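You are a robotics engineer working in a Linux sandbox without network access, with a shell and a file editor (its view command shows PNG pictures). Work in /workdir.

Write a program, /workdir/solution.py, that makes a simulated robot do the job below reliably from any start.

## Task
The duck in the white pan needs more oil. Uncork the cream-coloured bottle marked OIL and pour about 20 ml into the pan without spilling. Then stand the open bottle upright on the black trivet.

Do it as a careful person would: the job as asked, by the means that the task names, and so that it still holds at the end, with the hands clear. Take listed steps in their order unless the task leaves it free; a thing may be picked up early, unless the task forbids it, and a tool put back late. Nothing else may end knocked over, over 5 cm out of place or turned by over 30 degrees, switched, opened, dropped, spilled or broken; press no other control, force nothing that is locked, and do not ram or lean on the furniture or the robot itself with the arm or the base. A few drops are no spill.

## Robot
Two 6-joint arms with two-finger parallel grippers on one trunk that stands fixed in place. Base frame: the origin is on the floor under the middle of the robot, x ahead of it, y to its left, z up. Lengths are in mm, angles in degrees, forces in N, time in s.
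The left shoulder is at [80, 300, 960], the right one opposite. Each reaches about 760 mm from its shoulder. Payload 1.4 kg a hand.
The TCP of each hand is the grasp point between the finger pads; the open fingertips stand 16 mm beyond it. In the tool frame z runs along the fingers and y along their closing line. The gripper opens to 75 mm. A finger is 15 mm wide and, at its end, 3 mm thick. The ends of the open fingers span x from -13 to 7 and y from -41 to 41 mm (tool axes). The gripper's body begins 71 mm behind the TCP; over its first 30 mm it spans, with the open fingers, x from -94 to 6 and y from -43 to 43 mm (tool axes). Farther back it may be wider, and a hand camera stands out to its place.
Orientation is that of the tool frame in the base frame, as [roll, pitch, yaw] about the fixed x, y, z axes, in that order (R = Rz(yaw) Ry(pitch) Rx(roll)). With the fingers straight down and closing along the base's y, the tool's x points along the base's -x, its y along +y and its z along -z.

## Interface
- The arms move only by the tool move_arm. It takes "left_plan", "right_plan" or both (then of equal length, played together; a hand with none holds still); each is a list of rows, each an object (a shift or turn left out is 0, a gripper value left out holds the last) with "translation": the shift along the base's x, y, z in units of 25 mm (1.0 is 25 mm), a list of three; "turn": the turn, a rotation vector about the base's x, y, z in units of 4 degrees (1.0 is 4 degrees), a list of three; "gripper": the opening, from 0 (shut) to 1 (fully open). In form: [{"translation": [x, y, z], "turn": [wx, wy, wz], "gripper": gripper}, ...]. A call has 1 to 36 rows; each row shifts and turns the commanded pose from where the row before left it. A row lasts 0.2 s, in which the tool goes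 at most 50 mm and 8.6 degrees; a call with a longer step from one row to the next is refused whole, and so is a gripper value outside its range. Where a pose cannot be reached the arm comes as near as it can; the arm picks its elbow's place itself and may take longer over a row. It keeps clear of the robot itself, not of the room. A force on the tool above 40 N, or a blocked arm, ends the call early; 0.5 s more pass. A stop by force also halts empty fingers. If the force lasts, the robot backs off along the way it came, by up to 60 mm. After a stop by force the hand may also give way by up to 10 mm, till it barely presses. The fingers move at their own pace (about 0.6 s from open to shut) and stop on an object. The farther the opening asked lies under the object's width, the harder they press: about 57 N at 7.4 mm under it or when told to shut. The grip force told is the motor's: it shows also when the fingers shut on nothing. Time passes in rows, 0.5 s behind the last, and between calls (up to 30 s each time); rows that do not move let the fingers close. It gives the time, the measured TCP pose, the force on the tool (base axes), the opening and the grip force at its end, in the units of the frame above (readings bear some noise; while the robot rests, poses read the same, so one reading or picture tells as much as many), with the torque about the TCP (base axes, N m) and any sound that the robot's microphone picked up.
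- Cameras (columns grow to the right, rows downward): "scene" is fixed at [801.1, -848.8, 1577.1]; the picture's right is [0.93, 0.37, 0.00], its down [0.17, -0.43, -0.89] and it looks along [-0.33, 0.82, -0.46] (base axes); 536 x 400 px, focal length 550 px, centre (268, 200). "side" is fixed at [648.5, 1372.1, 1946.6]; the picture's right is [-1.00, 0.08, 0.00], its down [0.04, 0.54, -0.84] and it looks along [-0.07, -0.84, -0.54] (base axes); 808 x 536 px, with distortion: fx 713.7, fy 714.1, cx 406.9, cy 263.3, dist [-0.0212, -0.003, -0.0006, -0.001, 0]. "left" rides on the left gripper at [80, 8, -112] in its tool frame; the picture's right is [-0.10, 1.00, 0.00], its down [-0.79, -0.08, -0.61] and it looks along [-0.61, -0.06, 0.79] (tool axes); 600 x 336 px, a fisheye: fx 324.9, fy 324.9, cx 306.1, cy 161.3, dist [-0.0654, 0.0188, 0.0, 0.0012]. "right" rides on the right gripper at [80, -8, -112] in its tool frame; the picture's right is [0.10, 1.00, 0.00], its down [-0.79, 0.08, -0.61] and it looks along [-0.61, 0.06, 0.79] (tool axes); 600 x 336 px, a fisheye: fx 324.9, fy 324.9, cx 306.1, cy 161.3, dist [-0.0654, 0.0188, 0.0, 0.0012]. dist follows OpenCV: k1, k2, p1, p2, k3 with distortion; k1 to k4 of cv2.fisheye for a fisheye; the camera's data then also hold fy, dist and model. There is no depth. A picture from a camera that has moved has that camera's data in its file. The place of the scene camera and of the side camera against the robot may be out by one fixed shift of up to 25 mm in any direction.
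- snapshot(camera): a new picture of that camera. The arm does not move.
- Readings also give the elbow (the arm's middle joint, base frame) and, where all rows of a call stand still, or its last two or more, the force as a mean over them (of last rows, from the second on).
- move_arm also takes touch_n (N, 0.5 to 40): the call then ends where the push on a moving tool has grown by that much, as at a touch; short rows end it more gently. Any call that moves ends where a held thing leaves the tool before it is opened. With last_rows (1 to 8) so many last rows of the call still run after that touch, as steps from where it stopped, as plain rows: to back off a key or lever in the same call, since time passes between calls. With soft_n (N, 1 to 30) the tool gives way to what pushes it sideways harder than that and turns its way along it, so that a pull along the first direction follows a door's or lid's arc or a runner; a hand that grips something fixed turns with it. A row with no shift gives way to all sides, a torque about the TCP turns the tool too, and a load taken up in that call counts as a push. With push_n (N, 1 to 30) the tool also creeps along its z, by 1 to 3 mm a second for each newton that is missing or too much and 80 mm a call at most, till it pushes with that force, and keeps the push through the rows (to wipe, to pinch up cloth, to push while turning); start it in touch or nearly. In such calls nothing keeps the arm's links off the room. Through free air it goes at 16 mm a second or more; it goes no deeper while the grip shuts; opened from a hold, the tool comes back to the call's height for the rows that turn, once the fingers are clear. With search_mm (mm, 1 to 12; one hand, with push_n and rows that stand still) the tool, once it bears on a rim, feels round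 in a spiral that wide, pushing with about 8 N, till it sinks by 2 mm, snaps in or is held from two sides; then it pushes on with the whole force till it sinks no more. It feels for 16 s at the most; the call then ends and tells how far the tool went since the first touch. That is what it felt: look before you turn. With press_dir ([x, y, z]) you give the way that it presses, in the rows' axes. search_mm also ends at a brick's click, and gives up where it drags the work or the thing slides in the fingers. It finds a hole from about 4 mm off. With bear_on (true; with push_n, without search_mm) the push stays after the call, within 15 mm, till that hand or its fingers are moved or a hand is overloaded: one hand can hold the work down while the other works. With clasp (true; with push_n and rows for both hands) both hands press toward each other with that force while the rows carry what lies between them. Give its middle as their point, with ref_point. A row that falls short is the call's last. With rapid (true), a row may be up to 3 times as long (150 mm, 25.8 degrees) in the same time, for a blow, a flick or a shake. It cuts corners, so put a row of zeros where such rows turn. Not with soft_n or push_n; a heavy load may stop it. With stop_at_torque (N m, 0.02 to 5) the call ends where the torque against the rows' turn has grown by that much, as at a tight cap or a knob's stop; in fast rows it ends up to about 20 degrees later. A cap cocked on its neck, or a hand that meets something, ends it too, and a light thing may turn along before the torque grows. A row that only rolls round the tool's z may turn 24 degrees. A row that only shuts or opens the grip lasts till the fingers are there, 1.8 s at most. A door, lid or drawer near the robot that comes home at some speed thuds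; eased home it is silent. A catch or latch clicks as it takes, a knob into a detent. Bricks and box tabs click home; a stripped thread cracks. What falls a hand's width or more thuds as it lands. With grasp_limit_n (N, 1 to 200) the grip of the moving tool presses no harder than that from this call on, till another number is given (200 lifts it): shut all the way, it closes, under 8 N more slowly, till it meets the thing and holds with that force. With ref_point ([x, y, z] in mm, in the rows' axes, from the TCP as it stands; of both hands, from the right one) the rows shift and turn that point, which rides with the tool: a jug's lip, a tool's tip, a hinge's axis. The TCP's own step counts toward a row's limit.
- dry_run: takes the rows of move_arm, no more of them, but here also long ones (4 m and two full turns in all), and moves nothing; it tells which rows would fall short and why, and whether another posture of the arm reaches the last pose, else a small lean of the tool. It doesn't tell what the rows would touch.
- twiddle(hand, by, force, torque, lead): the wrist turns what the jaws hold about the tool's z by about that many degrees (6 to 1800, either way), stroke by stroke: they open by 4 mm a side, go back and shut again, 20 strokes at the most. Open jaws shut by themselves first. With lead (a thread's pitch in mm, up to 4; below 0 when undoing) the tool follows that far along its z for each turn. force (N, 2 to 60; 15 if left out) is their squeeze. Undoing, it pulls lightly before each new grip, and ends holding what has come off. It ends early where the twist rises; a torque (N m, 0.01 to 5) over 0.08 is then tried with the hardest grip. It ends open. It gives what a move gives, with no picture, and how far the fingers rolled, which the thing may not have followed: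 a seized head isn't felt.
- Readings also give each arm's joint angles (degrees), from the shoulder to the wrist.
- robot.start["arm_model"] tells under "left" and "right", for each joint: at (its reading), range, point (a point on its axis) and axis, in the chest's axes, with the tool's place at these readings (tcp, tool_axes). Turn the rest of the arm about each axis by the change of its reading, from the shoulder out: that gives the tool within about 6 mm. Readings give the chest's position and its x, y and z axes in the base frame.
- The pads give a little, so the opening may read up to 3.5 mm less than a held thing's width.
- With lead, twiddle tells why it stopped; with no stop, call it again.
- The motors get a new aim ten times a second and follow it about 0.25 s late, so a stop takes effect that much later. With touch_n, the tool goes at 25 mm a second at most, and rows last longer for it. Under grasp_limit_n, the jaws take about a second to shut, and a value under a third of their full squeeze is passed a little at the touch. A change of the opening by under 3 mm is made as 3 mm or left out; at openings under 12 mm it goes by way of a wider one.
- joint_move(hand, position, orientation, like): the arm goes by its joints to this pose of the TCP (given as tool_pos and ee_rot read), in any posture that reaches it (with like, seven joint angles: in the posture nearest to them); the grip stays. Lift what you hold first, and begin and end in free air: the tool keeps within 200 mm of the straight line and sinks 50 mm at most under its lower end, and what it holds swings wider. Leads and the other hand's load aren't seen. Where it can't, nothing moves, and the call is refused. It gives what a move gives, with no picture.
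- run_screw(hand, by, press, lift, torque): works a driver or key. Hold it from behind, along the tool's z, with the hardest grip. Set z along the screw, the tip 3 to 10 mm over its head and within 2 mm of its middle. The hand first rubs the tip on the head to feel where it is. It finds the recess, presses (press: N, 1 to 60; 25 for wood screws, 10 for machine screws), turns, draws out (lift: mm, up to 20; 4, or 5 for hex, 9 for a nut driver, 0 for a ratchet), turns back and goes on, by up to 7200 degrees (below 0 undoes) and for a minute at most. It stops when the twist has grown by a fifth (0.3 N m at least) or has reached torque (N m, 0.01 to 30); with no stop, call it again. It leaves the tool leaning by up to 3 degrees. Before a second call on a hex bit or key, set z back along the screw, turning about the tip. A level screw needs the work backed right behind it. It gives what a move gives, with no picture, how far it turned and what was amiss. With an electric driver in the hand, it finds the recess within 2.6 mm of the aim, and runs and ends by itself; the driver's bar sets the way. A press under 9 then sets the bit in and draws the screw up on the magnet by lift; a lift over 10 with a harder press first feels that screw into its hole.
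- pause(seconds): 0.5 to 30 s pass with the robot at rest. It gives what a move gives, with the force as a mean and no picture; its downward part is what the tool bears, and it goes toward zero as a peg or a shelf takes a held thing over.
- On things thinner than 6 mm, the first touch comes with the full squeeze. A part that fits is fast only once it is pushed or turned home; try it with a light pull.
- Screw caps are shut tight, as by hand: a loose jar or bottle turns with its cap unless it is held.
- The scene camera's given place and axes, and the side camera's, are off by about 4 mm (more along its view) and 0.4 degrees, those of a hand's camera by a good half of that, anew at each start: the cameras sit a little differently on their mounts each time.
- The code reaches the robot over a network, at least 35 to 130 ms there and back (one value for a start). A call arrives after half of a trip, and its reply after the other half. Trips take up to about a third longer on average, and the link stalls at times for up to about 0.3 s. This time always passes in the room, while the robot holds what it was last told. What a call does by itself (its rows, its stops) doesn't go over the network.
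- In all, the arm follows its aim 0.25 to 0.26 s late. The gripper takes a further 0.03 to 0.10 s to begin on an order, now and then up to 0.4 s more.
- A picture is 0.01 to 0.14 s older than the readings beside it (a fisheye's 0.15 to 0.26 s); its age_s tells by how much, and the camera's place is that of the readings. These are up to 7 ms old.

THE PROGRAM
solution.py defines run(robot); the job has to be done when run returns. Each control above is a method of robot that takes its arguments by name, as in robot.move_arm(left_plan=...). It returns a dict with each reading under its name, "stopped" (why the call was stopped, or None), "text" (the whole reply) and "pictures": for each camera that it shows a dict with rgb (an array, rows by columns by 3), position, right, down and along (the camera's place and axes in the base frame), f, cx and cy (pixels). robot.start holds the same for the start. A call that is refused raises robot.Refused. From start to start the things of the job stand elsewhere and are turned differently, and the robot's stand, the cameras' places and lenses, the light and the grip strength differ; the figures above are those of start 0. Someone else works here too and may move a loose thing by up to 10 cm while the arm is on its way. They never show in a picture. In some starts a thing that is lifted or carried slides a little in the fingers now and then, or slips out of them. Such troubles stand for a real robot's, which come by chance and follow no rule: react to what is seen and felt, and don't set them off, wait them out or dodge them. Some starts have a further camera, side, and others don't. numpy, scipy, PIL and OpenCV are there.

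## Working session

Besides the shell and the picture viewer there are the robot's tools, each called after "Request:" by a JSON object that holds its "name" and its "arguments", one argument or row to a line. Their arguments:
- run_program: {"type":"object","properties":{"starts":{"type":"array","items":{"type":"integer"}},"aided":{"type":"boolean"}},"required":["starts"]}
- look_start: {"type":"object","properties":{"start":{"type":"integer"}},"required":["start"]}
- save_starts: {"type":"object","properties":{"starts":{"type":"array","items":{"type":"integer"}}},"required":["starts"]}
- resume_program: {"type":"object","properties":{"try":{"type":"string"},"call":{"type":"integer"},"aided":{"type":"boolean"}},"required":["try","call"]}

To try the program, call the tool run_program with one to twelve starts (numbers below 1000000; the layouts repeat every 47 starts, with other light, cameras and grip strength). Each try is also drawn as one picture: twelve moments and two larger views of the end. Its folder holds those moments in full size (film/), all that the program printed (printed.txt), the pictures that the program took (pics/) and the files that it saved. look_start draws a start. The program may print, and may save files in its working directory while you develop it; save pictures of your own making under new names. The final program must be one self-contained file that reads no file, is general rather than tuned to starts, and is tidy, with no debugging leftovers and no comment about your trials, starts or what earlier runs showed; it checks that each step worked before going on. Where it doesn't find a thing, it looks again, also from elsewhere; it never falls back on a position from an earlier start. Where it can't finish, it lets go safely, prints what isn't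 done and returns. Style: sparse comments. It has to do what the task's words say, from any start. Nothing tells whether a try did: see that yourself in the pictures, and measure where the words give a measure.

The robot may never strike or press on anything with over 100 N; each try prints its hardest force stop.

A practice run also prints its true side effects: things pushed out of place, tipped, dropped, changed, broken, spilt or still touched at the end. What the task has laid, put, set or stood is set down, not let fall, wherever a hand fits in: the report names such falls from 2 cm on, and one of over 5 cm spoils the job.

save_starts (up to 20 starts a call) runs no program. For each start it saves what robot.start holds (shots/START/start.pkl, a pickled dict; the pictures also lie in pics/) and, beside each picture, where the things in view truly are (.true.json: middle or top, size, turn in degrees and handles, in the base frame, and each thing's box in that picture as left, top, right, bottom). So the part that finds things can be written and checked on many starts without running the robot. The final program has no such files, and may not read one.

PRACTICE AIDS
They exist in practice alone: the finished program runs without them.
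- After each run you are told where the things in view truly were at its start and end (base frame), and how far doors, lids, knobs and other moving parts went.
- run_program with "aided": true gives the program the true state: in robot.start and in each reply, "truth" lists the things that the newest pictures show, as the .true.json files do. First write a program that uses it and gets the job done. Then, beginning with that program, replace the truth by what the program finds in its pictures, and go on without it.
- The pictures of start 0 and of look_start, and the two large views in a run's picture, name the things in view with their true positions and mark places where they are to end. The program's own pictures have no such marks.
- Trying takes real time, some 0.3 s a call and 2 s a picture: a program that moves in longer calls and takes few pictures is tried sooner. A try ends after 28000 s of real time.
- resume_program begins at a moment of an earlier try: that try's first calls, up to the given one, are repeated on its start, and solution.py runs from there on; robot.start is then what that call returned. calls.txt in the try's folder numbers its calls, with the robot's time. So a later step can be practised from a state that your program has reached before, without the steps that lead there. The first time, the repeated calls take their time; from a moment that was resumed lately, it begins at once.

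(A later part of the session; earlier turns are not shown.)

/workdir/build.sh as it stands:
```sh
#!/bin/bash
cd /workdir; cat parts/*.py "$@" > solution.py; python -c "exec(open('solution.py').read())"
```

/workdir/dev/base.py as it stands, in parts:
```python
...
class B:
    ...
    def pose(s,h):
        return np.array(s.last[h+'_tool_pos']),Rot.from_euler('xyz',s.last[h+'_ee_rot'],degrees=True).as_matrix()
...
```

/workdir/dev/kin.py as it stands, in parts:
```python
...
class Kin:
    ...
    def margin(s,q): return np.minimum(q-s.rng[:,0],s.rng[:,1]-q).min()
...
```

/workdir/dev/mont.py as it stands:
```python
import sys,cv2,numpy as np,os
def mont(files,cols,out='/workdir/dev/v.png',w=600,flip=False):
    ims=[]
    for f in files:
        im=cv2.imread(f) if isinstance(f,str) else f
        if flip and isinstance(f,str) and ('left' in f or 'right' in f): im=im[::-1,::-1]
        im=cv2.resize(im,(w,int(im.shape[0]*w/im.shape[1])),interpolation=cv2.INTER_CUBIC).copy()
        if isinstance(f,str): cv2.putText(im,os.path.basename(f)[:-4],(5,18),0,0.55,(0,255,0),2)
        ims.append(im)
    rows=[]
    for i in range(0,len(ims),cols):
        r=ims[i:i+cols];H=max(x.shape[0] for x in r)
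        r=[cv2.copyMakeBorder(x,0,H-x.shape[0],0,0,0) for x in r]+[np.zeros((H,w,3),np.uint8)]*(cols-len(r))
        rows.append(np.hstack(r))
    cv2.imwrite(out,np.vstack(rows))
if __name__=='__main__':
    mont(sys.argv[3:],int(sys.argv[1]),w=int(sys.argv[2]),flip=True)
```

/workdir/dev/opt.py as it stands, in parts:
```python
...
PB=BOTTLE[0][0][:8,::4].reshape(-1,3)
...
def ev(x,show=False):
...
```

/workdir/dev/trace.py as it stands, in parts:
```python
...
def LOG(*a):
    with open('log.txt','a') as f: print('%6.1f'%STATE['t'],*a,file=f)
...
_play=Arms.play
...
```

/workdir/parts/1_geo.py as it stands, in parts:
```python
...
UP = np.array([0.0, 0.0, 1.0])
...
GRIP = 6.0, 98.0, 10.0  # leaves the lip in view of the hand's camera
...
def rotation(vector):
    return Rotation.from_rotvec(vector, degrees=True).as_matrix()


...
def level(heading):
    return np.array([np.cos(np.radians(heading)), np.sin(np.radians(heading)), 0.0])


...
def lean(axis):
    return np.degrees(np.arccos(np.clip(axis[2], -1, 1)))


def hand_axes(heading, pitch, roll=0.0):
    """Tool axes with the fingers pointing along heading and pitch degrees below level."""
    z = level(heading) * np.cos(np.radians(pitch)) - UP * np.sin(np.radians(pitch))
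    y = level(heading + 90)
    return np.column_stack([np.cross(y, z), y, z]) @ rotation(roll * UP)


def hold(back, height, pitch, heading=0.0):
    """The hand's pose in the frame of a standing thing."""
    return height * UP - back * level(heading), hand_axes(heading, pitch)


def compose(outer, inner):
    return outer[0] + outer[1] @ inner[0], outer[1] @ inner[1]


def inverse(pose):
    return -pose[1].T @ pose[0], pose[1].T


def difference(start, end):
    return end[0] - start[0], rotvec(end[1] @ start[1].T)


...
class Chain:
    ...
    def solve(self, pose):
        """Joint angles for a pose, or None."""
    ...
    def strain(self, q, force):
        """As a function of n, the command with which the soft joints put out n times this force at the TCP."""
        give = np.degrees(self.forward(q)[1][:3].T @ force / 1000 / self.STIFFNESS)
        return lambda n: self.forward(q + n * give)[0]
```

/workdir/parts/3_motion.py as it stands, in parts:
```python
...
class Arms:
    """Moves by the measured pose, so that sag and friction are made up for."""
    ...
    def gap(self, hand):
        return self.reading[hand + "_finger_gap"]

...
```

```bash
cd /workdir; cat parts/4_job.py; cat dev/trace.py; cat dev/exp1.py
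```

```text
# ---------------------------------------------------------------- the job

class Job:
    """The right hand holds the bottle; the left draws the cork and lends its camera."""

    def __init__(self, robot):
        self.arms = Arms(robot)
        self.cameras = [name for name in robot.start["pictures"] if name not in self.arms.chain]
        self.held = None  # the bottle's pose in the right hand
        self.trivet = self.pan = None

    def vantage(self, hand, place, back, height=1110):
        """A pose from which the hand's camera looks down on a place."""
        chain = self.arms.chain[hand]
        outward = 1 if hand == "right" else -1
        headings = bearing(place - chain.shoulder) + outward * np.array([0, 15, 30, 45])
        poses = [(place * [1, 1, 0] - back * level(heading) + height * UP, hand_axes(heading, pitch))
                 for pitch in (58, 54, 50, 44) for heading in headings]
        return next((pose for pose in poses if chain.margin(pose) > 9), poses[-4])

    def survey(self):
        views = [self.arms.look(name) for name in self.cameras]
        trivets = [place for score, place in map(find_trivet, views) if score > 0.6]
        pans = [place for score, place in map(find_pan, views) if score > 0.7]
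        self.trivet = np.mean(trivets, 0) if trivets else None
        self.pan = np.mean(pans, 0) if pans else None
        return [pose[0] for score, pose in sorted(map(search_bottle, views), key=lambda found: -found[0]) if score > 0.3]

    def raise_hands(self):
        low = {hand: self.arms.pose(hand) for hand in self.arms.chain if self.arms.pose(hand)[0][2] < 1000}
        if low:
            self.arms.go(**{hand: (place * [1, 1, 0] + 1030 * UP, axes) for hand, (place, axes) in low.items()})

    # ------------------------------------------------------------ taking the bottle

    def find_bottle(self):
        arms = self.arms
        for place, height in [(place, 1110) for place in self.survey()] + [(np.array([470, y, 0]), 1160) for y in (-150, 50, -350)]:
            for _ in range(3):
                arms.swing(right=self.vantage("right", place, 150, height))
                score, bottle = search_bottle(arms.look("right"))
                if score < 0.4:
                    break
                if apart(bottle[0], place) < 50 and height == 1110:
                    return bottle
                place, height = bottle[0], 1110
        raise Trouble("the bottle was not found")

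    @staticmethod
    def approach(bottle, heading):
        """Poses of the right hand over, before, near and round the bottle, square to the face nearest to heading."""
        side = 90 * round(bearing(level(heading) @ bottle[1]) / 90)
        return [compose(bottle, hold(*stage, side)) for stage in ((90, 205, 40), (62, 158, 30), (30, 122, 16), GRIP)]

    def home_in(self, hand, bottle, aim, measure, tolerance):
        """Move to aim(bottle) and look, till the hand is where it should be; gives the bottle as last seen."""
        for attempt in range(4):
            self.arms.go(0.6, True, **{hand: aim(bottle)})
            score, bottle = measure(self.arms.look(hand), bottle)
            if score < 0.4:
                break
            if np.linalg.norm(aim(bottle)[0] - self.arms.pose(hand)[0]) < tolerance + 1.5 * attempt:
                return bottle
        return None

    def take_bottle(self):
        for _ in range(4):
            place, axes = self.find_bottle()
            yaw = bearing(axes[:, 0])
            bottle = place, rotation(yaw * UP)
            if self.grasp(bottle, max(yaw + np.arange(0, 360, 90), key=lambda heading: self.ease(bottle, heading))):
                return
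        raise Trouble("the bottle could not be taken")

    def ease(self, bottle, heading):
        poses, chain = self.approach(bottle, heading), self.arms.chain["right"]
        if level(heading) @ unit(bottle[0] - chain.shoulder) < 0.3:
            return -100
        over_trivet = self.trivet is not None and apart(bottle[0] - 130 * level(heading), self.trivet) < TRIVET_RADIUS + 35
        return chain.margin(*poses) - 20 * over_trivet

    def grasp(self, bottle, heading):
        arms = self.arms
        way_out = self.approach(bottle, heading)[:1]
        arms.go(right=way_out[0])
        bottle = self.home_in("right", bottle, lambda seen: self.approach(seen, heading)[1],
                              lambda view, guess: measure_corked(view, guess, 50, (0, 90), 4), 15)
        if bottle:
            way_out = self.approach(bottle, heading)[2::-1]
            arms.go(0.6, True, right=way_out[0])
            bottle = self.home_in("right", bottle, lambda seen: self.approach(seen, heading)[3],
                                  lambda view, guess: measure_close(view, BOTTLE, guess), 4)
        if bottle and 39 < arms.grip("right", 0) < 52:
            self.held = inverse(hold(*GRIP, 90 * (arms.gap("right") > 45.7)))
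            self.check_hold()
            self.stance = self.bottle()
            arms.play({"right": arms.strain("right", UP)}, [0, BOTTLE_WEIGHT])
            arms.shift(0.5, right=(90 * UP, np.zeros(3)))
            return True
        arms.grip("right", 75)
        for pose in way_out:
            arms.go(0.6, right=pose)
        return False

    def check_hold(self):
        if self.arms.gap("right") < 35:
            self.held = None
            raise Trouble("the bottle has slipped out of the hand")
        score, held = measure_held(self.arms.look("right"), self.held)
        if score > 0.35:
            self.held = held

    def bottle(self):
        return compose(self.arms.pose("right"), self.held)

    def facing(self):
        """The heading of the right hand in the frame of the bottle that it holds."""
        return bearing(self.held[1][2])

    # ------------------------------------------------------------ the cork

    def uncork(self):
        arms = self.arms
        station = np.array([400.0, -90, 1172]), rotation(29 * level(235))
        arms.go(1, True, right=compose(station, hold(GRIP[0], GRIP[1] - CORK_HEIGHT, GRIP[2], 94)))
        for _ in range(3):
            self.check_hold()
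            if self.pinch() and self.pull():
                return
        raise Trouble("the cork could not be drawn")

    def pinch(self):
        """Take hold of the cork, with the left hand squarely opposite the right."""
        arms, bottle = self.arms, self.bottle()
        opposite = self.facing() + 180

        def aim(back):
            return lambda bottle: compose(bottle, hold(PINCH[0] + back, PINCH[1] + back / 8, PINCH[2], opposite))

        arms.grip("left", 75)
        arms.swing(left=aim(150)(bottle))
        bottle = self.home_in("left", bottle, aim(80), lambda view, guess: measure_corked(view, guess, 60), 12)
        bottle = bottle and self.home_in("left", bottle, aim(25), lambda view, guess: measure_close(view, CORKED, guess), 5)
        if bottle:
            arms.go(0.5, True, left=aim(0)(bottle))
            self.cork = compose(inverse(arms.pose("left")), bottle)
        return bottle and 20 < arms.grip("left", 0) < 30

    def pull(self):
        """Tug the hands apart, harder each time, in such a way that the soft wrists stay as they are."""
        arms, slack = self.arms, 4
        axis = compose(arms.pose("left"), self.cork)[1][:, 2]
        start = arms.pose("left")[0] - arms.pose("right")[0]
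        strains = {"left": arms.strain("left", axis), "right": arms.strain("right", -self.bottle()[1][:, 2])}
        paths = {hand: lambda n, strain=strain: (strain(n)[0] + n * UP, strain(n)[1]) for hand, strain in strains.items()}
        arms.play(paths, [0, slack / 2, slack])
        for force in range(10, 37, 2):
            rise = np.linspace(slack, force, max(5, force // 4))
            arms.play(paths, np.r_[rise, force, rise[::-1]])
            if arms.gap("left") < 18:
                break
            if (arms.pose("left")[0] - arms.pose("right")[0] - start) @ axis > 30:
                return True
        arms.play(paths, [slack, slack / 2, 0])
        return False

    def find_trivet(self):
        """Look at the trivet with the left hand's camera, going elsewhere if it is not in view."""
        arms = self.arms
        known = [] if self.trivet is None else [self.trivet]
        for place in known + [np.array([450, y, 0]) for y in (150, 0, 300)]:
            for _ in range(2):
                pose = self.vantage("left", place + [0, 50, 0], 180)
                if np.linalg.norm(arms.pose("left")[0] - pose[0]) > 40:
                    arms.swing(left=pose)
                view = arms.look("left")
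                score, seen = find_trivet(view)
                if score < 0.6:
                    break
                if apart(seen, place) < 60:
                    self.trivet = seen
                    return view
                place = seen
        raise Trouble("the trivet was not found")

    def put_cork_down(self):
        arms = self.arms
        arms.go(0.7, right=(np.array([430.0, -190, 1085]), hand_axes(40, GRIP[2])))
        view = self.find_trivet()
        spots = [self.trivet + [x, y, COUNTER_Z - TRIVET_Z] for y in (200, 240, 280) for x in (10, 40, 70)]
        spot = min(spots, key=lambda spot: max(clutter(view, spot), 0.03))
        axes = hand_axes(bearing(spot - arms.chain["left"].shoulder), PINCH[2] + 2)
        place = spot * [1, 1, 0] + (max(COUNTER_Z, spot[2]) + 28) * UP
        arms.go(left=(place + 90 * UP, axes))
        arms.go(0.5, True, left=(place + 40 * UP, axes))
        arms.lower("left", 110)
        arms.grip("left", 60)
        arms.shift(0.5, left=(80 * UP - 30 * axes[:, 2], np.zeros(3)))
        arms.grip("left", 75)
        self.find_trivet()

    # ------------------------------------------------------------ pouring

    def pour(self):
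        pass

    # ------------------------------------------------------------ the trivet

    def miss(self, bottle):
        """The level way from the bottle's foot to the trivet's middle as the left camera sees both, and the bottle."""
        view = self.arms.look("left")
        found, trivet = find_trivet(view)
        score, seen = measure_open(view, bottle)
        if found < 0.5:
            return None, None
        return (trivet - (seen if score > 0.3 else bottle)[0]) * [1, 1, 0], seen if score > 0.3 else None

    def stand_on_trivet(self):
        arms = self.arms
        self.check_hold()
        turn = bearing(self.trivet - arms.chain["right"].shoulder) - bearing(self.stance[1] @ self.held[1][2])
        stance = self.trivet * [1, 1, 0] + (TRIVET_Z + self.stance[0][2] - COUNTER_Z) * UP, rotation(turn * UP) @ self.stance[1]
        place, axes = compose(stance, inverse(self.held))
        arms.go(right=(place + 100 * UP, axes))
        for _ in range(3):
            arms.go(0.6, True, right=(place + 25 * UP, axes))
            miss, _ = self.miss(self.bottle())
            if miss is None or np.linalg.norm(miss) < 25:
                break
            place = place + miss
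        arms.lower("right", 70)
        arms.play({"right": arms.strain("right", -UP)}, [0, 0.4 * BOTTLE_WEIGHT])
        bottle = self.bottle()
        arms.grip("right", 75)
        self.held = None
        for pose in self.approach(bottle, bearing(axes[:, 2]))[2::-1]:
            arms.go(0.6, right=pose)
        self.miss(bottle)


def run(robot):
    job = Job(robot)
    try:
        job.raise_hands()
        job.take_bottle()
        job.uncork()
        job.put_cork_down()
        job.pour()
        job.stand_on_trivet()
    except (Trouble, robot.Refused) as trouble:
        print("Not done:", trouble)


# ---- development only
import pickle, functools
np.set_printoptions(precision=1,suppress=True,linewidth=220)
DATA={}; STATE={'t':0,'truth':[]}
def LOG(*a):
    with open('log.txt','a') as f: print('%6.1f'%STATE['t'],*a,file=f)
def thing(T,name):
    L=[t for t in T or [] if t['name']==name and 'centre' in t]
    return L[0] if L else None
def brief(x):
    if isinstance(x,View): return 'view%d'%x.n
    if isinstance(x,tuple) and len(x)==2 and getattr(x[1],'shape',0)==(3,3): return '<%s z%s h%.0f>'%(x[0],(x[1][:,2]*57.3)[:2],bearing(x[1][:,0]))
    if isinstance(x,(tuple,list)): return '('+' '.join(brief(y) for y in x[:4])+')'
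    if isinstance(x,(float,np.floating)): return '%.3f'%x
    if callable(x): return ''
    return str(x) if np.size(x)<7 else '..'
class Spy:
    def __init__(s,r): s.r=r; s.start=r.start; s.Refused=r.Refused
    def __getattr__(s,k):
        def f(**kw):
            x=getattr(s.r,k)(**kw); STATE['t']=x.get('t',STATE['t']); STATE['last']=x
            if x.get('truth'): STATE['truth']=x['truth']
            if k!='snapshot':
                extra=[l for l in x['text'].split('\n') if l and not l.startswith(('t:','left_','right_','chest','left joints','right joints','stops so far'))]
                if extra or x['stopped']: LOG('   !',x['stopped'],extra)
            return x
        return f
_look=Arms.look
def look(self,camera):
    v=_look(self,camera); v.n=len(DATA); x=STATE['last']
    DATA[v.n]=dict(pic=x['pictures'][camera],hand=v.hand,gap=v.gap,truth=x.get('truth'),camera=camera,t=STATE['t'],calls=[])
    return v
Arms.look=look
def wrap_vision(name):
    f=globals()[name]
    def g(view,*a,**k):
        r=f(view,*a,**k); DATA[view.n]['calls'].append((name,[x for x in a if not isinstance(x,list) or len(x)>2],r))
        tr=thing(DATA[view.n]['truth'],{'find_trivet':'trivet','find_pan':'shallow casserole pan'}.get(name,'oil bottle'))
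        LOG('  see',name,view.n,DATA[view.n]['camera'],brief(r),'' if not tr or name=='clutter' else 'true %s %s %s'%(tr['centre'],tr['yaw'],tr['tilt']))
        return r
    globals()[name]=g
for n in ('search_bottle','measure_corked','measure_close','measure_open','measure_held','find_trivet','find_pan','clutter'): wrap_vision(n)
_play=Arms.play
def play(self,paths,marks):
    try: _play(self,paths,marks)
    finally:
        for h in paths:
            p,R=self.pose(h); LOG('    ',h,'%d/%.0f'%(len(marks)-1,max(marks)),p,'head %.0f pitch %.1f'%(bearing(R[:,2]),-np.degrees(np.arcsin(R[2,2]))),'gap',self.gap(h),'F',self.reading[h+'_contact_force'],'q',self.joints(h).round())
Arms.play=play
def wrap_job(cls,name):
    f=getattr(cls,name)
    def g(self,*a,**k):
        LOG('>',name,*map(brief,a)); r=f(self,*a,**k); LOG('<',name,brief(r)); return r
    setattr(cls,name,g)
for n,f in list(vars(Job).items()):
    if callable(f) and not isinstance(f,staticmethod) and n not in ('__init__','vantage','ease','bottle','tilt','facing'): wrap_job(Job,n)
for n in ('grip','lower'): wrap_job(Arms,n)
_run=run
def run(robot):
    try: _run(Spy(robot))
    finally: pickle.dump(DATA,open('data.pkl','wb'))

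def _run(robot):
    arms=Arms(robot)
    u=rotation(28*level(230))[:,2]
    p0={h:arms.pose(h) for h in arms.chain}
    def go(marks,lift=0):
        st={'left':arms.strain('left',u),'right':arms.strain('right',-u)}
        paths={h:lambda n,s=s:(s(n)[0]+lift*n*UP,s(n)[1]) for h,s in st.items()}
        try: _play(arms,paths,marks)
        except Trouble as e: pass
        r=arms.reading
        LOG(max(marks))
        for h in st: LOG('    ',h,*difference(p0[h],arms.pose(h)),r[h+'_contact_force'],r[h+'_wrist_torque'],arms.gap(h))
        T=robot.snapshot(camera='scene')['truth']; LOG('     ',[(t['centre'],t['yaw'],t['tilt']) for t in T if t['name'] in('oil bottle','cork stopper')])
        return 'pop' in r['text'] or arms.gap('left')<18
    go([0,2,4])
    for F in (24,27,30,33,36,39,42,45):
        if arms.reading['stopped']: go([0,2,4])
        rise=np.linspace(4,F,int(np.ceil((F-4)/6.5))+1)
        if go(np.r_[rise,rise[::-1]]): break
```

```bash
cd /workdir; ls runs | tail -12; cat runs/028*/log.txt | tail -30; cat dev/sum.sh
```

```text
023_start7
023_start8
024_start10
024_start11
024_start12
024_start4
024_start5
024_start9
025_start4
026_start4
027_start5
028_start4
  43.7 4
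  43.7      left [-0.2 -0.2  1.2] [-0.1  0.1 -0.1] [-0.6, 1.0, -2.7] [-0.06, -0.14, 0.0] 24.8
  43.7      right [ 1.3 -2.5 -1.1] [-0.3 -0.1 -0.3] [0.6, 0.6, -0.5] [0.16, 0.19, -0.01] 48.4
  43.7       [([432.0, -121.0, 1091.0], -172.0, 28), ([403.0, -97.0, 1161.0], -172.0, 28)]
  46.1 24.0
  46.1      left [-0.7 -1.9  0. ] [ 0.  -0.3  0.2] [8.5, -5.8, 3.7] [0.09, 0.16, -0.11] 24.8
  46.1      right [ 1.1 -4.8 -2. ] [-1.6 -0.6 -0.4] [0.9, -1.8, 2.5] [0.18, -0.05, 0.2] 48.4
  46.1       [([432.0, -125.0, 1090.0], -172.0, 30), ([402.0, -99.0, 1159.0], -172.0, 30)]
  48.6 27.0
  48.6      left [-3.2 -0.4 -0.8] [ 0.4  0.3 -0.1] [4.3, -3.0, -0.3] [0.11, 0.14, -0.08] 24.8
  48.6      right [-1.7 -3.6 -3.7] [-1.  -0.2 -0.3] [-3.8, 0.4, -2.2] [0.02, 0.11, 0.05] 48.4
  48.6       [([429.0, -123.0, 1089.0], -172.0, 29), ([400.0, -98.0, 1158.0], -172.0, 29)]
#!/bin/bash
for d in /workdir/runs/$1; do
python - $d <<'PY'
import sys,re,os
L=open(sys.argv[1]+'/log.txt').read().split('\n')
out=[]
pull=[re.search(r'left \d+/(\d+)',l).group(1) for l in L if re.search(r'left 1\d/[1-9]\d',l)]
held=[re.search(r'\((\S+) <\[(.*?)\] z\[(.*?)\]',l).groups() for l in L if 'see measure_held' in l]
low=[ '%s:%s'%(m.group(1),m.group(2)) for l in L for m in [re.search(r'see (measure_\w+) \d+ \w+ \((0\.[0-4]\d)',l)] if m]
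print(os.path.basename(sys.argv[1]),'grasps',sum('> grasp' in l for l in L),'pinches',sum('> pinch' in l for l in L),'pull',pull[-1:] ,'held',[' '.join('%.0f'%float(x) for x in h[1].split()) for h in held],'low',low)
for l in L:
    if '!' in l and l.count('heard: pop')==0: print('     ',l[:220])
PY
done
```

```bash
cd /workdir; cat > dev/exp1.py <<'E'

def _run(robot):
    arms=Arms(robot)
    u=rotation(28*level(230))[:,2]
    p0={h:arms.pose(h) for h in arms.chain}
    def go(marks,lift=0):
        st={'left':arms.strain('left',u),'right':arms.strain('right',-u)}
        paths={h:lambda n,s=s:(s(n)[0]+lift*n*UP,s(n)[1]) for h,s in st.items()}
        try: _play(arms,paths,marks)
        except Trouble as e: pass
        r=arms.reading
        LOG(max(marks))
        for h in st: LOG('    ',h,*difference(p0[h],arms.pose(h)),r[h+'_contact_force'],r[h+'_wrist_torque'],arms.gap(h))
        T=robot.snapshot(camera='scene')['truth']; LOG('     ',[(t['centre'],t['yaw'],t['tilt']) for t in T if t['name'] in('oil bottle','cork stopper')])
        return 'pop' in r['text'] or arms.gap('left')<18
    go([0,2,4])
    for F in (27,30,33,36,39,42,45):
        if arms.reading['stopped']: go([0,2,4])
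        rise=np.linspace(4,F,int(np.ceil((F-4)/5.2))+1)
        if go(np.r_[rise,F,rise[::-1]]): break
E
./build.sh dev/trace.py dev/exp1.py
```

```text
(no output)
```

Request:
{"name": "resume_program", "arguments": {
  "try": "024_start4",
  "call": 33,
  "aided": true
}}

```text
start 4: the program ran to its end; ended at 53 s after 10 calls; force stops 0; side effects: oil is still touched; oil/cap is still touched; picture: runs/029_start4/film.png
truly, at the start (base frame, mm): oil bottle middle [451.0, -75.0, 976.0], turned 77.0 degrees; shallow casserole pan middle [770.0, 40.0, 934.0], turned -90.0 degrees; trivet top [476.0, 121.0, 918.0], turned 66.0 degrees; trivet middle [476.0, 121.0, 909.0], turned 66.0 degrees; hob power key middle [624.0, 160.0, 905.0], slid to -0.0 (shut 0.0, open 2.0); minus key middle [624.0, 115.0, 905.0], slid to -0.0 (shut 0.0, open 2.0); cork stopper middle [451.0, -75.0, 1055.0], turned 77.0 degrees; plus key middle [624.0, 75.0, 905.0], slid to -0.0 (shut 0.0, open 2.0); duck piece middle [668.0, 104.0, 924.0], turned -90.0 degrees; duck piece middle [698.0, 143.0, 924.0], turned -90.0 degrees; slotted turner middle [758.0, 367.0, 916.0], turned -2.0 degrees; duck piece middle [691.0, 106.0, 920.0], turned -90.0 degrees
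truly, at the end (base frame, mm): oil bottle middle [432.0, -153.0, 1049.0], turned -174.0 degrees; shallow casserole pan middle [770.0, 40.0, 934.0], turned -90.0 degrees; trivet top [476.0, 121.0, 918.0], turned 66.0 degrees; cork stopper middle [388.0, -106.0, 1208.0], turned -171.0 degrees; right zone key middle [624.0, -100.0, 905.0], slid to -0.0 (shut 0.0, open 2.0); middle zone key middle [624.0, -45.0, 905.0], slid to -0.0 (shut 0.0, open 2.0); left zone key middle [624.0, 10.0, 905.0], slid to -0.0 (shut 0.0, open 2.0); trivet middle [476.0, 121.0, 909.0], turned 66.0 degrees; duck piece middle [680.0, -40.0, 921.0], turned -90.0 degrees; duck piece middle [665.0, 14.0, 921.0], turned -90.0 degrees; duck piece middle [704.0, -58.0, 924.0], turned -90.0 degrees; duck piece middle [690.0, -4.0, 923.0], turned -90.0 degrees; plus key middle [624.0, 75.0, 905.0], slid to -0.0 (shut 0.0, open 2.0); duck piece middle [720.0, -68.0, 921.0], turned -90.0 degrees; duck piece middle [704.0, -20.0, 920.0], turned -90.0 degrees; duck piece middle [685.0, 43.0, 919.0], turned -90.0 degrees
truly, parts that move: hob power key slides from 0 (shut) to 2 (open) mm: -0 at the start, -0 to -0 on the way, -0 at the end; minus key slides from 0 (shut) to 2 (open) mm: -0 at the start, -0 to -0 on the way, -0 at the end; plus key slides from 0 (shut) to 2 (open) mm: -0 at the start, -0 to -0 on the way, -0 at the end; right zone key slides from 0 (shut) to 2 (open) mm: -0 at the start, -0 to -0 on the way, -0 at the end; middle zone key slides from 0 (shut) to 2 (open) mm: -0 at the start, -0 to -0 on the way, -0 at the end; left zone key slides from 0 (shut) to 2 (open) mm: -0 at the start, -0 to -0 on the way, -0 at the end
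```

```bash
cd /workdir; cat runs/029*/log.txt | tail -30
```

```text
  43.7 4
  43.7      left [-0.6  0.1  1.4] [-0.1  0.   0.1] [3.3, -1.2, 0.1] [0.03, -0.03, -0.03] 24.8
  43.7      right [ 1.  -1.7 -0.9] [-0.3 -0.2 -0.2] [2.4, -0.6, 3.0] [0.18, 0.23, -0.03] 48.4
  43.7       [([432.0, -120.0, 1091.0], -172.0, 28), ([402.0, -97.0, 1161.0], -172.0, 28)]
  46.7 27.0
  46.7      left [-0.4  1.5  3. ] [-0.   0.   0.2] [1.5, -1.6, 0.2] [0.19, 0.09, 0.02] 24.8
  46.7      right [-0.5 -3.3  0.6] [-0.8 -0.  -0.1] [-5.6, 0.9, -3.5] [0.08, 0.03, 0.02] 48.4
  46.7       [([430.0, -121.0, 1093.0], -172.0, 29), ([400.0, -98.0, 1162.0], -172.0, 29)]
  48.8    ! stopped in row 7 (left hand): the arm was blocked; the commanded pose is now the measured one ['stopped in row 7 (left hand): the arm was blocked; the commanded pose is now the measured one']
  48.8 30.0
  48.8      left [-6.4  3.1  3.6] [0.5 0.6 0.2] [-1.3, 0.7, -4.5] [0.04, 0.01, -0.07] 24.8
  48.8      right [-6.5 -0.1  0.4] [0.3 0.8 0.9] [-1.4, 1.8, 0.8] [0.17, -0.05, 0.12] 48.4
  48.8       [([425.0, -119.0, 1092.0], -171.0, 28), ([396.0, -96.0, 1162.0], -172.0, 28)]
  49.8 4
  49.8      left [-4.   1.3  0.8] [0.2 1.  0.2] [-2.8, 1.7, -7.1] [0.05, -0.05, 0.02] 24.7
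  49.8      right [-4.1 -4.6 -4.2] [-1.6  1.  -0.1] [-1.6, 1.4, 5.2] [0.08, 0.12, 0.08] 48.4
  49.8       [([425.0, -122.0, 1090.0], -172.0, 28), ([397.0, -97.0, 1159.0], -171.0, 28)]
  53.3    ! None ['heard: pop']
  53.3 33.0
  53.3      left [-12.8  -5.2  46.1] [-5.7 -5.  -2.4] [-5.9, 4.1, -5.0] [-0.08, -0.01, 0.01] 24.7
  53.3      right [  3.2 -26.8 -45.8] [-8.5  5.  -3.4] [-2.3, -1.0, -5.1] [0.07, 0.05, 0.0] 48.4
  53.3       [([432.0, -153.0, 1049.0], -174.0, 34), ([388.0, -106.0, 1208.0], -171.0, 37)]
```

```bash
cd /workdir; cat dev/t13.py; cat dev/lib.py; cat dev/opt.py
```

```text
exec(open('/workdir/dev/opt.py').read().split("lo=np.array")[0].replace("held=compose(inverse((np.array([-4,0,97.]),hand_axes(0,GRIP_PITCH))),(np.zeros(3),np.eye(3)))","held=inverse(hold(*GRIP))"))
ev([400,-90,1172,94,29,145,0,42],True)
Tl=rotation(29*level(235)); u=Tl[:,2]; S=np.array([400,-90,1172.])
qr=R.solve(compose((S,Tl),hold(6,98-161,10,94))); ql=L.solve(compose((S,Tl),hold(7,9,42,-86)))
for ch,q,s in ((R,qr,-1),(L,ql,1)): print(q,10*np.degrees(ch.forward(q)[1][:3].T@(s*u)/1000/ch.STIFFNESS))
import sys,pickle,glob,time,json,os
sys.path.insert(0,'/workdir/dev')
exec(open('/workdir/parts/1_geo.py').read()); exec(open('/workdir/parts/2_vision.py').read())
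from mont import mont
np.set_printoptions(precision=1,suppress=True,linewidth=200)
def thing(T,name):
    L=[t for t in T or [] if t['name']==name and 'centre' in t]
    return L[0] if L else None
def draw(view,shapes,pose,label='',size=300,col=(0,255,0),flip=True,tall=2):
    px=outline(shapes,pose,view)[1] if pose else []
    if len(px)==0: px=view.middle[None]
    c=(px.min(0)+px.max(0))/2; h=max(np.ptp(px,axis=0).max()*0.6,20); k=size*tall/(2*h)
    M=np.array([[k,0,size/2-k*c[0]],[0,k,size*tall/2-k*c[1]]])
    im=cv2.warpAffine(view.rgb[:,:,::-1].astype(np.uint8),M,(size,int(tall*size)),flags=cv2.INTER_CUBIC)
    for p in px@M[:,:2].T+M[:,2]: cv2.circle(im,tuple(int(round(x)) for x in p),1,col,-1)
    if flip and view.hand is not None: im=im[::-1,::-1].copy()
    for i,l in enumerate(label.split('\n')): cv2.putText(im,l,(3,16+18*i),0,0.5,(255,0,255),2)
    return im
def load(d):
    D=pickle.load(open(d+'/data.pkl','rb'))
    for k,v in D.items(): v['view']=View(v['pic'],v['hand'],v['gap'])
    return D
def calls(pattern,name):
    for d in sorted(glob.glob('/workdir/runs/'+pattern)):
        if not os.path.exists(d+'/data.pkl'): continue
        for k,v in load(d).items():
            for c in v.get('calls',[]):
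                if c[0]==name: yield os.path.basename(d).replace('start','s')+':%s'%k,v,c[1],c[2]
from lib import *
st=pickle.load(open('/workdir/shots/0/start.pkl','rb')); L,R=Chain(st,'left'),Chain(st,'right')
held=compose(inverse((np.array([-4,0,97.]),hand_axes(0,GRIP_PITCH))),(np.zeros(3),np.eye(3)))
PB=BOTTLE[0][0][:8,::4].reshape(-1,3)
FR=np.array([.8,.8,.8,.08,.08,.08])
def fric(ch,q,u):
    J=ch.forward(q)[1].copy(); J[:3]/=1000; A=np.linalg.inv(J.T)[:3]; return np.abs(u@A)@FR
def ev(x,show=False):
    S=np.array(x[:3]); hr,tilt,tdir,off,pl=x[3:]; hl=hr-180+off
    Tl=rotation(tilt*level(tdir+90)); u=Tl[:,2]
    pr=(S-64*u-4*Tl@level(hr),Tl@hand_axes(hr,10)); pL=(S+9*u-7*Tl@level(hl),Tl@hand_axes(hl,pl))
    qr,ql=R.solve(pr),L.solve(pL)
    if qr is None or ql is None: return -100
    m=min(R.margin(pr),L.margin(pL),L.margin((pL[0]-80*(Tl@level(hl))+8*u,pL[1])))
    for dz,w in ((35,7),(35,-7),(-35,7)):
        m=min(m,12+L.margin((pL[0]+dz*UP,rotation(w*level(hl+90))@pL[1])))
    b=compose(R.strain(qr,-u)(24),held); low=(PB@b[1].T+b[0])[:,2].min(); after=lean(b[1][:,2])
    fr,fl=fric(R,qr,u),fric(L,ql,u)
    if show: print(np.round(x),'fric %.1f %.1f margin %.0f low %.0f after %.0f'%(fr,fl,m,low,after),qr,ql)
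    return -max(fr,fl)-max(0,18-m)-max(0,925-low)*.2-max(0,after-48)*.3-abs(off)*.15
lo=np.array([385,-120,1150,40,0,20,-10,36]); hi=np.array([470,120,1230,130,30,200,12,55])
ev([400,0,1180,87,18,87,23,48],True); ev([400,0,1180,92,18,87,8,48],True)
rng=np.random.default_rng(int(sys.argv[1]))
for rep in range(3):
    X=rng.uniform(lo,hi,(150,8)); s=[ev(x) for x in X]; x=X[np.argmax(s)]; f=max(s)
    for i in range(500):
        y=np.clip(x+rng.normal(size=8)*(hi-lo)*.12*(1-i/550)*(rng.random(8)<.5),lo,hi); g=ev(y)
        if g>f: x,f=y,g
    print('%.1f'%f,end=' '); ev(x,True)
```

```bash
cd /workdir; grep -v "^ *[0-9.]* *\(left\|right\) " runs/024_start10/log.txt | tail -30; tail -12 runs/024_start10/log.txt; echo; tail -22 runs/024_start11/log.txt
```

```text
  11.8 < home_in <[ 523.3 -113.3  924.7] z[-3.6  0.8] h45>
  15.8 > home_in right <[ 523.3 -113.3  924.7] z[-3.6  0.8] h45>   4
  18.2   see measure_close 5 right (0.481 <[ 509.9 -112.5  923.2] z[-3.6  0.4] h45>) 
  21.2   see measure_close 6 right (0.467 <[ 509.9 -112.5  925.6] z[-3.6 -0. ] h45>) 
  21.2 < home_in <[ 509.9 -112.5  925.6] z[-3.6 -0. ] h45>
  21.2 > grip right 0
  23.4 < grip 42.600
  23.4 > check_hold
  23.4   see measure_held 7 right (0.617 <[95.7  0.9 25.2] z[-55.8  -0.2] h-179>) 
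  23.4 < check_hold None
  26.3 < grasp True
  26.3 < take_bottle None
  26.3 > uncork
  31.5 > check_hold
  31.5   see measure_held 8 right (0.461 <[90.   0.3 23.8] z[-55.9  -0.7] h-178>) 
  31.5 < check_hold None
  31.5 > pinch
  31.5 > grip left 75
  32.9 < grip 75.000
  37.5 > home_in left <[ 461.9 -131.8 1036.1] z[-21.9  13.4] h91>   12
  40.3   see measure_corked 9 left (0.768 <[ 460.2 -145.8 1033.2] z[-20.3  17. ] h89>) 
  40.3 < home_in <[ 460.2 -145.8 1033.2] z[-20.3  17. ] h89>
  40.3 > home_in left <[ 460.2 -145.8 1033.2] z[-20.3  17. ] h89>   5
  42.3   see measure_close 10 left (0.731 <[ 461.5 -145.8 1031.9] z[-20.1  17.1] h89>) 
  42.3 < home_in <[ 461.5 -145.8 1031.9] z[-20.1  17.1] h89>
  45.0 > grip left 0
  46.4 < grip 24.600
  46.4 < pinch True
  46.4 > pull
  48.8    ! stopped in row 5 (left hand): the held thing left the tool; the commanded pose is now the measured one ['stopped in row 5 (left hand): the held thing left the tool; the commanded pose is now the measured one']
  42.3 < home_in <[ 461.5 -145.8 1031.9] z[-20.1  17.1] h89>
  44.0      left 4/1 [ 402.5  -88.6 1183.7] head -76 pitch 20.4 gap 75.0 F [-4.1, 5.0, -5.1] q [ 41.  15.  67.  33.  58. -35.]
  45.0      left 2/1 [ 402.4  -89.4 1181.6] head -76 pitch 20.8 gap 75.0 F [-1.3, 1.3, -1.3] q [ 41.  15.  67.  33.  58. -35.]
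  45.0 > grip left 0
  46.4 < grip 24.600
  46.4 < pinch True
  46.4 > pull
  47.4      left 2/4 [ 401.4  -89.9 1184.3] head -76 pitch 20.8 gap 24.6 F [-4.4, 5.6, -7.4] q [ 41.  15.  66.  34.  58. -35.]
  47.4      right 2/4 [ 424.1 -115.2 1119.2] head 86 pitch 27.5 gap 42.6 F [1.3, 0.1, 0.4] q [ 10.  11.  74.  69.  31. -86.]
  48.8    ! stopped in row 5 (left hand): the held thing left the tool; the commanded pose is now the measured one ['stopped in row 5 (left hand): the held thing left the tool; the commanded pose is now the measured one']
  48.8      left 10/10 [ 390.9  -91.3 1258.3] head -77 pitch 10.6 gap 0.0 F [0.0, 1.3, -0.1] q [ 41.  13.  61.  29.  55. -35.]
  48.8      right 10/10 [ 432.6 -136.2 1092.8] head 83 pitch 35.1 gap 42.6 F [2.4, 1.4, -0.3] q [  9.  12.  74.  71.  38. -86.]

   6.2      right 9/1 [ 314.8  -91.1 1105.4] head -16 pitch 39.6 gap 75.0 F [-0.6, -3.4, -3.3] q [ 56.   0.  82.  77. 137.  63.]
   6.2 > home_in right <[ 401.3 -116.5  900.5] z[0. 0.] h-16>   15
   7.8      right 5/1 [ 341.1  -96.  1058.6] head -16 pitch 30.3 gap 75.0 F [0.1, 3.4, 2.2] q [ 55.  -4. 102.  53. 145.  57.]
   8.8      right 2/1 [ 343.1  -99.7 1058.7] head -17 pitch 29.7 gap 75.0 F [0.2, 7.1, 3.3] q [ 55.  -4. 103.  52. 146.  56.]
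   8.8   see measure_corked 3 right (0.671 <[ 405.9 -118.6  903.6] z[-0.5  1.1] h-17>) 
   8.8 < home_in <[ 405.9 -118.6  903.6] z[-0.5  1.1] h-17>
  11.1      right 6/1 [ 376.3 -106.5 1025.4] head -17 pitch 15.4 gap 75.0 F [1.5, 3.0, 1.0] q [ 54.  -6. 124.  12. 156.  37.]
  11.1 > home_in right <[ 405.9 -118.6  903.6] z[-0.5  1.1] h-17>   4
  12.4      right 4/1 [ 398.4 -115.  1005.2] head -18 pitch 8.9 gap 75.0 F [-2.0, 1.8, 3.4] q [ 51.  -2. 134. -19. 157.  22.]
  13.4      right 2/1 [ 400.2 -115.8 1001.2] head -18 pitch 8.9 gap 75.0 F [-1.1, 0.8, 1.0] q [ 51.  -2. 135. -20. 157.  20.]
  13.4   see measure_close 4 right (0.672 <[ 401.3 -115.1  898.7] z[-0.5  0.9] h-17>) 
  14.6      right 2/1 [ 395.9 -113.1  997.9] head -17 pitch 9.2 gap 75.0 F [-0.3, -0.5, 0.8] q [ 52.  -1. 135. -19. 157.  22.]
  14.6   see measure_close 5 right (0.653 <[ 400.5 -113.7  899.3] z[-0.4  0.8] h-17>) 
  14.6 < home_in <[ 400.5 -113.7  899.3] z[-0.4  0.8] h-17>
  14.6 > grip right 0
  16.1 < grip 42.600
  16.1 > check_hold
  16.1   see measure_held 6 right (0.586 <[96.5  3.1 19.9] z[-56.5  -0.4] h177>) 
  16.1 < check_hold None
  17.1      right 1/3 [ 395.6 -113.3  998.4] head -18 pitch 8.9 gap 42.6 F [1.4, -1.2, -1.7] q [ 52.  -1. 135. -19. 158.  22.]
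  18.6    ! stopped in row 6 (right hand): the held thing left the tool; the commanded pose is now the measured one ['stopped in row 6 (right hand): the held thing left the tool; the commanded pose is now the measured one']
  18.6      right 6/1 [ 397.4 -112.6 1085.4] head -18 pitch 8.2 gap 0.0 F [1.3, 1.7, 0.6] q [ 52.  -8. 121.  -0. 158.  22.]
```

```bash
cd /workdir; for d in runs/0[01]*; do echo $d $(ls $d/pics 2>/dev/null | wc -l) $(tail -1 $d/calls.txt | cut -c1-60); done; cat dev/mont.py; cat dev/z.py
```

```text
runs/003_start1 14 15 13.2 s snapshot
runs/004_start1 22 49 39.4 s snapshot
runs/005_start1 34 44 43.9 s snapshot
runs/006_start1 30 46 45.7 s snapshot
runs/007_start1 10 5 7.3 s snapshot
runs/008_start1 24 50 49.0 s snapshot
runs/009_start1 40 90 90.3 s snapshot
runs/010_start1 62 149 147.2 s snapshot
runs/011_start1 18 103 112.8 s snapshot
runs/012_start1 42 121 135.7 s snapshot
runs/013_start0 26 26 26.8 s snapshot
runs/013_start12 26 26 28.1 s snapshot
runs/013_start2 26 26 27.3 s snapshot
runs/013_start3 26 25 28.1 s snapshot
runs/013_start7 26 26 26.6 s snapshot
runs/013_start9 26 32 37.9 s snapshot
runs/014_start0 26 39 47.6 s move_arm
runs/014_start2 22 39 50.8 s move_arm
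runs/014_start9 22 45 59.4 s move_arm
runs/015_start0 26 44 51.0 s move_arm
runs/015_start2 34 80 91.0 s snapshot
runs/016_start0 0 153 140.7 s move_arm
runs/017_start0 0 34 45.6 s move_arm
runs/018_start0 0 36 45.2 s move_arm
runs/019_start0 0 42 49.2 s move_arm
import sys,cv2,numpy as np,os
def mont(files,cols,out='/workdir/dev/v.png',w=600,flip=False):
    ims=[]
    for f in files:
        im=cv2.imread(f) if isinstance(f,str) else f
        if flip and isinstance(f,str) and ('left' in f or 'right' in f): im=im[::-1,::-1]
        im=cv2.resize(im,(w,int(im.shape[0]*w/im.shape[1])),interpolation=cv2.INTER_CUBIC).copy()
        if isinstance(f,str): cv2.putText(im,os.path.basename(f)[:-4],(5,18),0,0.55,(0,255,0),2)
        ims.append(im)
    rows=[]
    for i in range(0,len(ims),cols):
        r=ims[i:i+cols];H=max(x.shape[0] for x in r)
        r=[cv2.copyMakeBorder(x,0,H-x.shape[0],0,0,0) for x in r]+[np.zeros((H,w,3),np.uint8)]*(cols-len(r))
        rows.append(np.hstack(r))
    cv2.imwrite(out,np.vstack(rows))
if __name__=='__main__':
    mont(sys.argv[3:],int(sys.argv[1]),w=int(sys.argv[2]),flip=True)
import sys,cv2,glob,numpy as np,os
sys.path.insert(0,'dev')
from mont import mont
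def crop(files,box,cols,w,flip=True):
    ims=[]
    for f in files:
        im=cv2.imread(f)
        if flip: im=im[::-1,::-1]
        x0,y0,x1,y1=box; im=im[y0:y1,x0:x1]
        im=cv2.resize(im,(w,int(im.shape[0]*w/im.shape[1])),interpolation=cv2.INTER_CUBIC).copy()
        cv2.putText(im,os.path.basename(f)[:3],(3,14),0,0.5,(0,255,0),1); ims.append(im)
    mont(ims,cols,w=w)
if __name__=='__main__':
    crop(sys.argv[4:],[int(x) for x in sys.argv[3].split(',')],int(sys.argv[1]),int(sys.argv[2]))
```

```bash
cd /workdir; ls runs/012_start1/pics | head -50 | tr '\n' ' '; cat runs/012_start1/printed.txt | tail -32; ls runs/012_start1; cat dev/exp2.py
```

```text
099_left.json 099_left.png 104_left.json 104_left.png 105_right.json 105_right.png 108_left.json 108_left.png 110_left.json 110_left.png 112_left.json 112_left.png 114_left.json 114_left.png 116_left.json 116_left.png 118_left.json 118_left.png 121_left.json 121_left.png 122_right.json 122_right.png 124_left.json 124_left.png 127_left.json 127_left.png 128_right.json 128_right.png 130_left.json 130_left.png 133_left.json 133_left.png 135_left.json 135_left.png 138_left.json 138_left.png 140_left.json 140_left.png 143_left.json 143_left.png 145_left.json 145_left.png go left 86.1 err [-2.3 -1.2 -0.1] [-0.1 -0.4 -0.1] F [-7.5, 5.3, -2.6] q [ 34.   50.1   0.   39.5  22.   86.3 -91.7]
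go left 87.1 err [ 0.5  0.2 -0.8] [0.2 0.1 0. ] F [-9.4, 5.5, -4.0] q [ 33.7  51.8   0.   36.   24.5  86.1 -91.7]
go right 88.6 err [-1.4 -0.3  8.3] [ 0.2 -0.7  0. ] F [5.6, 1.8, -0.3] q [ 13.7  49.2   0.   76.3 -34.6  93.6 -82.1]
go right 89.6 err [-0.6  0.9 -0.1] [-0.  -0.1  0. ] F [0.7, -0.4, -0.3] q [ 13.8  49.9   0.   76.3 -34.6  93.6 -82.1]
go right 90.4 err [-0.5  0.1 -0. ] [0.  0.1 0.1] F [1.7, -0.3, -1.0] q [ 13.7  49.9   0.   76.3 -34.9  93.6 -84.1]
go right 91.2 err [ 0.  -0.2 -2.5] [0.2 0.3 0.1] F [-2.6, -0.7, -0.8] q [ 13.7  50.1   0.   76.3 -35.   93.6 -84.3]
go right 92.0 err [ 0.1 -0.4 -2. ] [-0.2  0.2  0.1] F [-4.3, 0.0, -1.1] q [ 13.7  50.1   0.   76.3 -35.1  93.5 -85.2]
go right 92.8 err [-0.4  0.5 -1.3] [-0.1  0.1  0.1] F [-4.2, -1.5, -2.2] q [ 13.7  50.1   0.   76.3 -35.3  93.6 -85.7]
go right 93.7 err [-0.2  0.2 -1.7] [0.2 0.3 0.1] F [-2.4, -0.5, -1.8] q [ 13.7  50.1   0.   76.3 -35.3  93.6 -85.7]
go right 94.5 err [ 0.2 -0.2 -0.1] [-0.2 -0.1  0.1] F [-2.4, -1.7, -1.8] q [ 13.7  50.1   0.   76.3 -35.7  93.5 -86.7]
go right 95.5 err [ 0.9  0.2 -0.3] [ 0.1 -0.1  0.2] F [-9.4, -2.2, -2.5] q [ 13.7  50.4   0.   76.1 -36.6  93.5 -89.2]
go right 102.1 err [  0.8   0.6 -19.1] [-1.3  0.9 -1. ] F [-0.6, -0.7, -5.9] q [ 14.   49.2   0.   73.5 -29.1  94.8 -79.1]
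0 102.1
1 107.7
2 113.3
3 118.9
4 124.5
5 130.1
calls.txt
film
film.png
pics
printed.txt
solution.py

def _run(robot):
    for c in robot.start['pictures'].keys()|{'left','right','scene','side'}:
        try: r=robot.snapshot(camera=c)
        except Exception as e: print(e)
```

```bash
cd /workdir; python dev/mont.py 2 600 runs/012_start1/pics/{105,122,128}_right.png runs/012_start1/pics/{124,127,130}_left.png
```

```text
(no output)
```

View /workdir/dev/v.png

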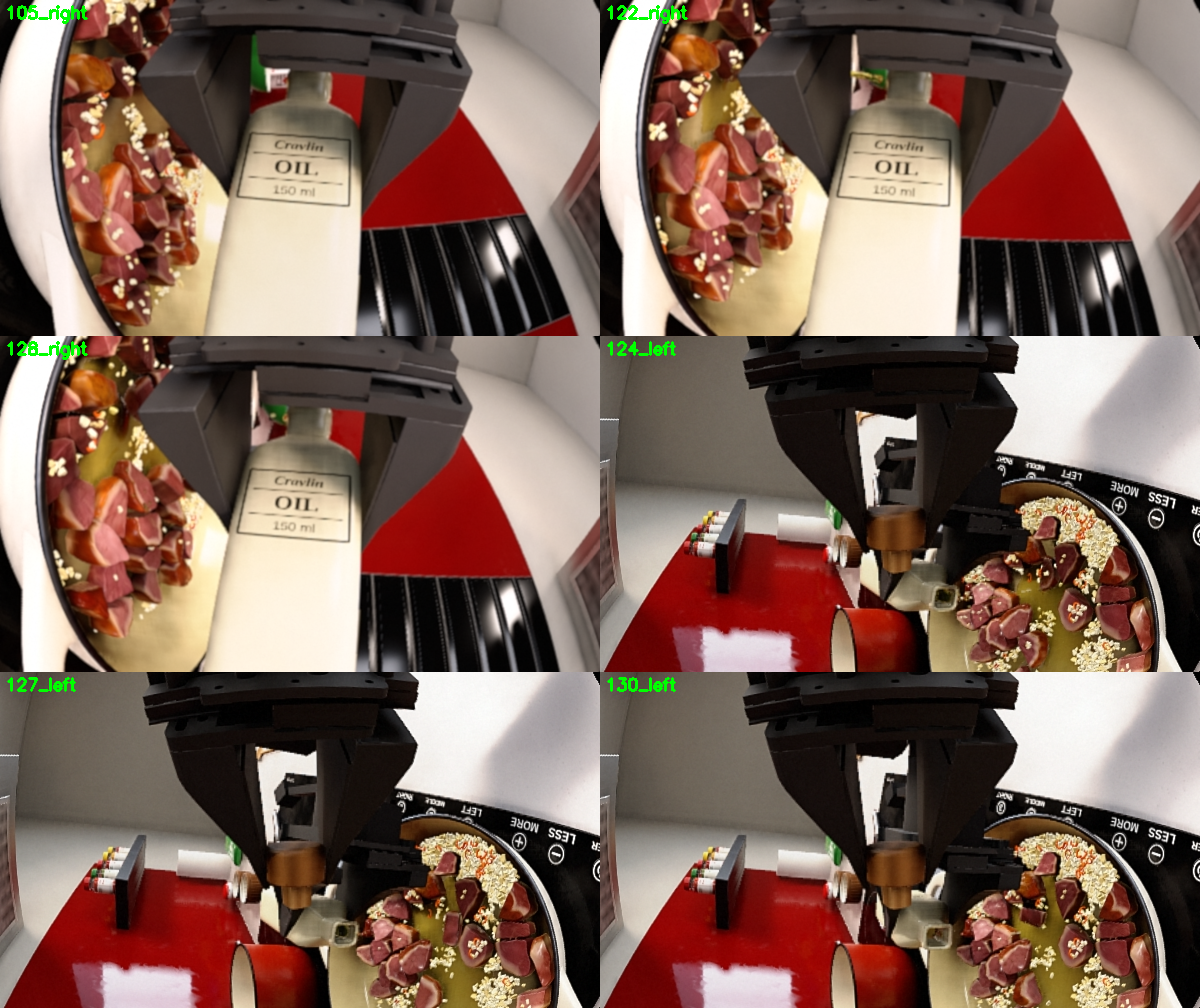

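```bash
cd /workdir/dev; cat > t15.py <<'E'
exec(open('/workdir/dev/opt.py').read().split("lo=np.array")[0].replace("held=compose(inverse((np.array([-4,0,97.]),hand_axes(0,GRIP_PITCH))),(np.zeros(3),np.eye(3)))","held=inverse(hold(*GRIP))"))
for x in (385,400):
  for z in (1172,1190,1205,1220,1240):
    ev([x,-90,z,94,29,145,0,42],True)
Tl=rotation(29*level(235)); u=Tl[:,2]; S=np.array([400,-90,1205.])
qr=R.solve(compose((S,Tl),hold(6,98-161,10,94))); ql=L.solve(compose((S,Tl),hold(7,9,42,-86)))
for n in (0,10,20,30,40):
    b=compose(R.strain(qr,-u)(n),held); print(n,(PB@b[1].T+b[0])[:,2].min().round(),lean(b[1][:,2]).round(),b[0],L.strain(ql,u)(n)[0],L.margin(L.strain(ql,u)(n)))
print(R.limits)
E
python t15.py
```

```text
[ 385  -90 1172   94   29  145    0   42] fric 3.8 3.3 margin 20 low 925 after 42 [ 10.5   7.3  79.8  66.5  30.3 -85.1] [ 43.6   8.3  76.3  29.3  62.5 -35.3]
[ 385  -90 1190   94   29  145    0   42] fric 3.9 3.4 margin 9 low 942 after 42 [ 10.5   8.7  73.9  71.   30.3 -85.1] [ 43.6  10.1  69.7  34.1  62.5 -35.3]
[ 385  -90 1205   94   29  145    0   42] fric 4.0 3.6 margin 11 low 956 after 42 [ 10.5  10.2  68.5  74.9  30.3 -85.1] [ 43.6  11.9  63.7  38.3  62.5 -35.3]
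[ 385  -90 1220   94   29  145    0   42] fric 4.3 4.5 margin 9 low 972 after 42 [ 10.5  12.2  62.1  79.3  30.3 -85.1] [ 43.6  14.1  56.9  42.8  62.5 -35.3]
[ 385  -90 1240   94   29  145    0   42] fric 5.8 6.9 margin 2 low 992 after 42 [ 10.5  15.6  52.3  85.7  30.3 -85.1] [ 43.6  18.4  45.4  50.1  62.5 -35.3]
[ 400  -90 1172   94   29  145    0   42] fric 3.7 3.2 margin 19 low 922 after 42 [ 10.   10.9  75.5  67.9  30.1 -85.9] [ 42.   11.   72.8  30.3  61.1 -36.1]
[ 400  -90 1190   94   29  145    0   42] fric 3.9 3.4 margin 11 low 939 after 42 [ 10.   12.4  69.3  72.5  30.1 -85.9] [ 42.   12.8  66.2  35.2  61.1 -36.1]
[ 400  -90 1205   94   29  145    0   42] fric 4.0 3.7 margin 11 low 954 after 42 [ 10.   14.2  63.3  76.8  30.1 -85.9] [ 42.   14.8  59.9  39.5  61.1 -36.1]
[ 400  -90 1220   94   29  145    0   42] fric 4.6 4.8 margin 7 low 969 after 42 [ 10.   16.3  56.6  81.3  30.1 -85.9] [ 42.   17.2  52.6  44.3  61.1 -36. ]
0 1053.0 29.0 [ 463.9 -134.8 1064.2] [ 396.4  -80.8 1210.7] 27.923225753974123
10 1009.0 33.0 [ 473.4 -177.7 1021.9] [ 378.3  -81.  1286.7] 25.547390285536146
20 970.0 39.0 [ 475.5 -223.2  985.3] [ 349.8  -70.9 1362. ] 22.715233020376303
30 938.0 47.0 [ 471.5 -269.7  955.2] [ 311.2  -50.4 1433.6] 20.087577211729986
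40 913.0 56.0 [ 462.9 -315.8  932.3] [ 263.4  -20.1 1498.4] 17.748214299644744
[[-148.  173.]
 [ -88.  118.]
 [   2.  175.]
 [ -88.   88.]
 [   2.  178.]
 [-118.  118.]]
```

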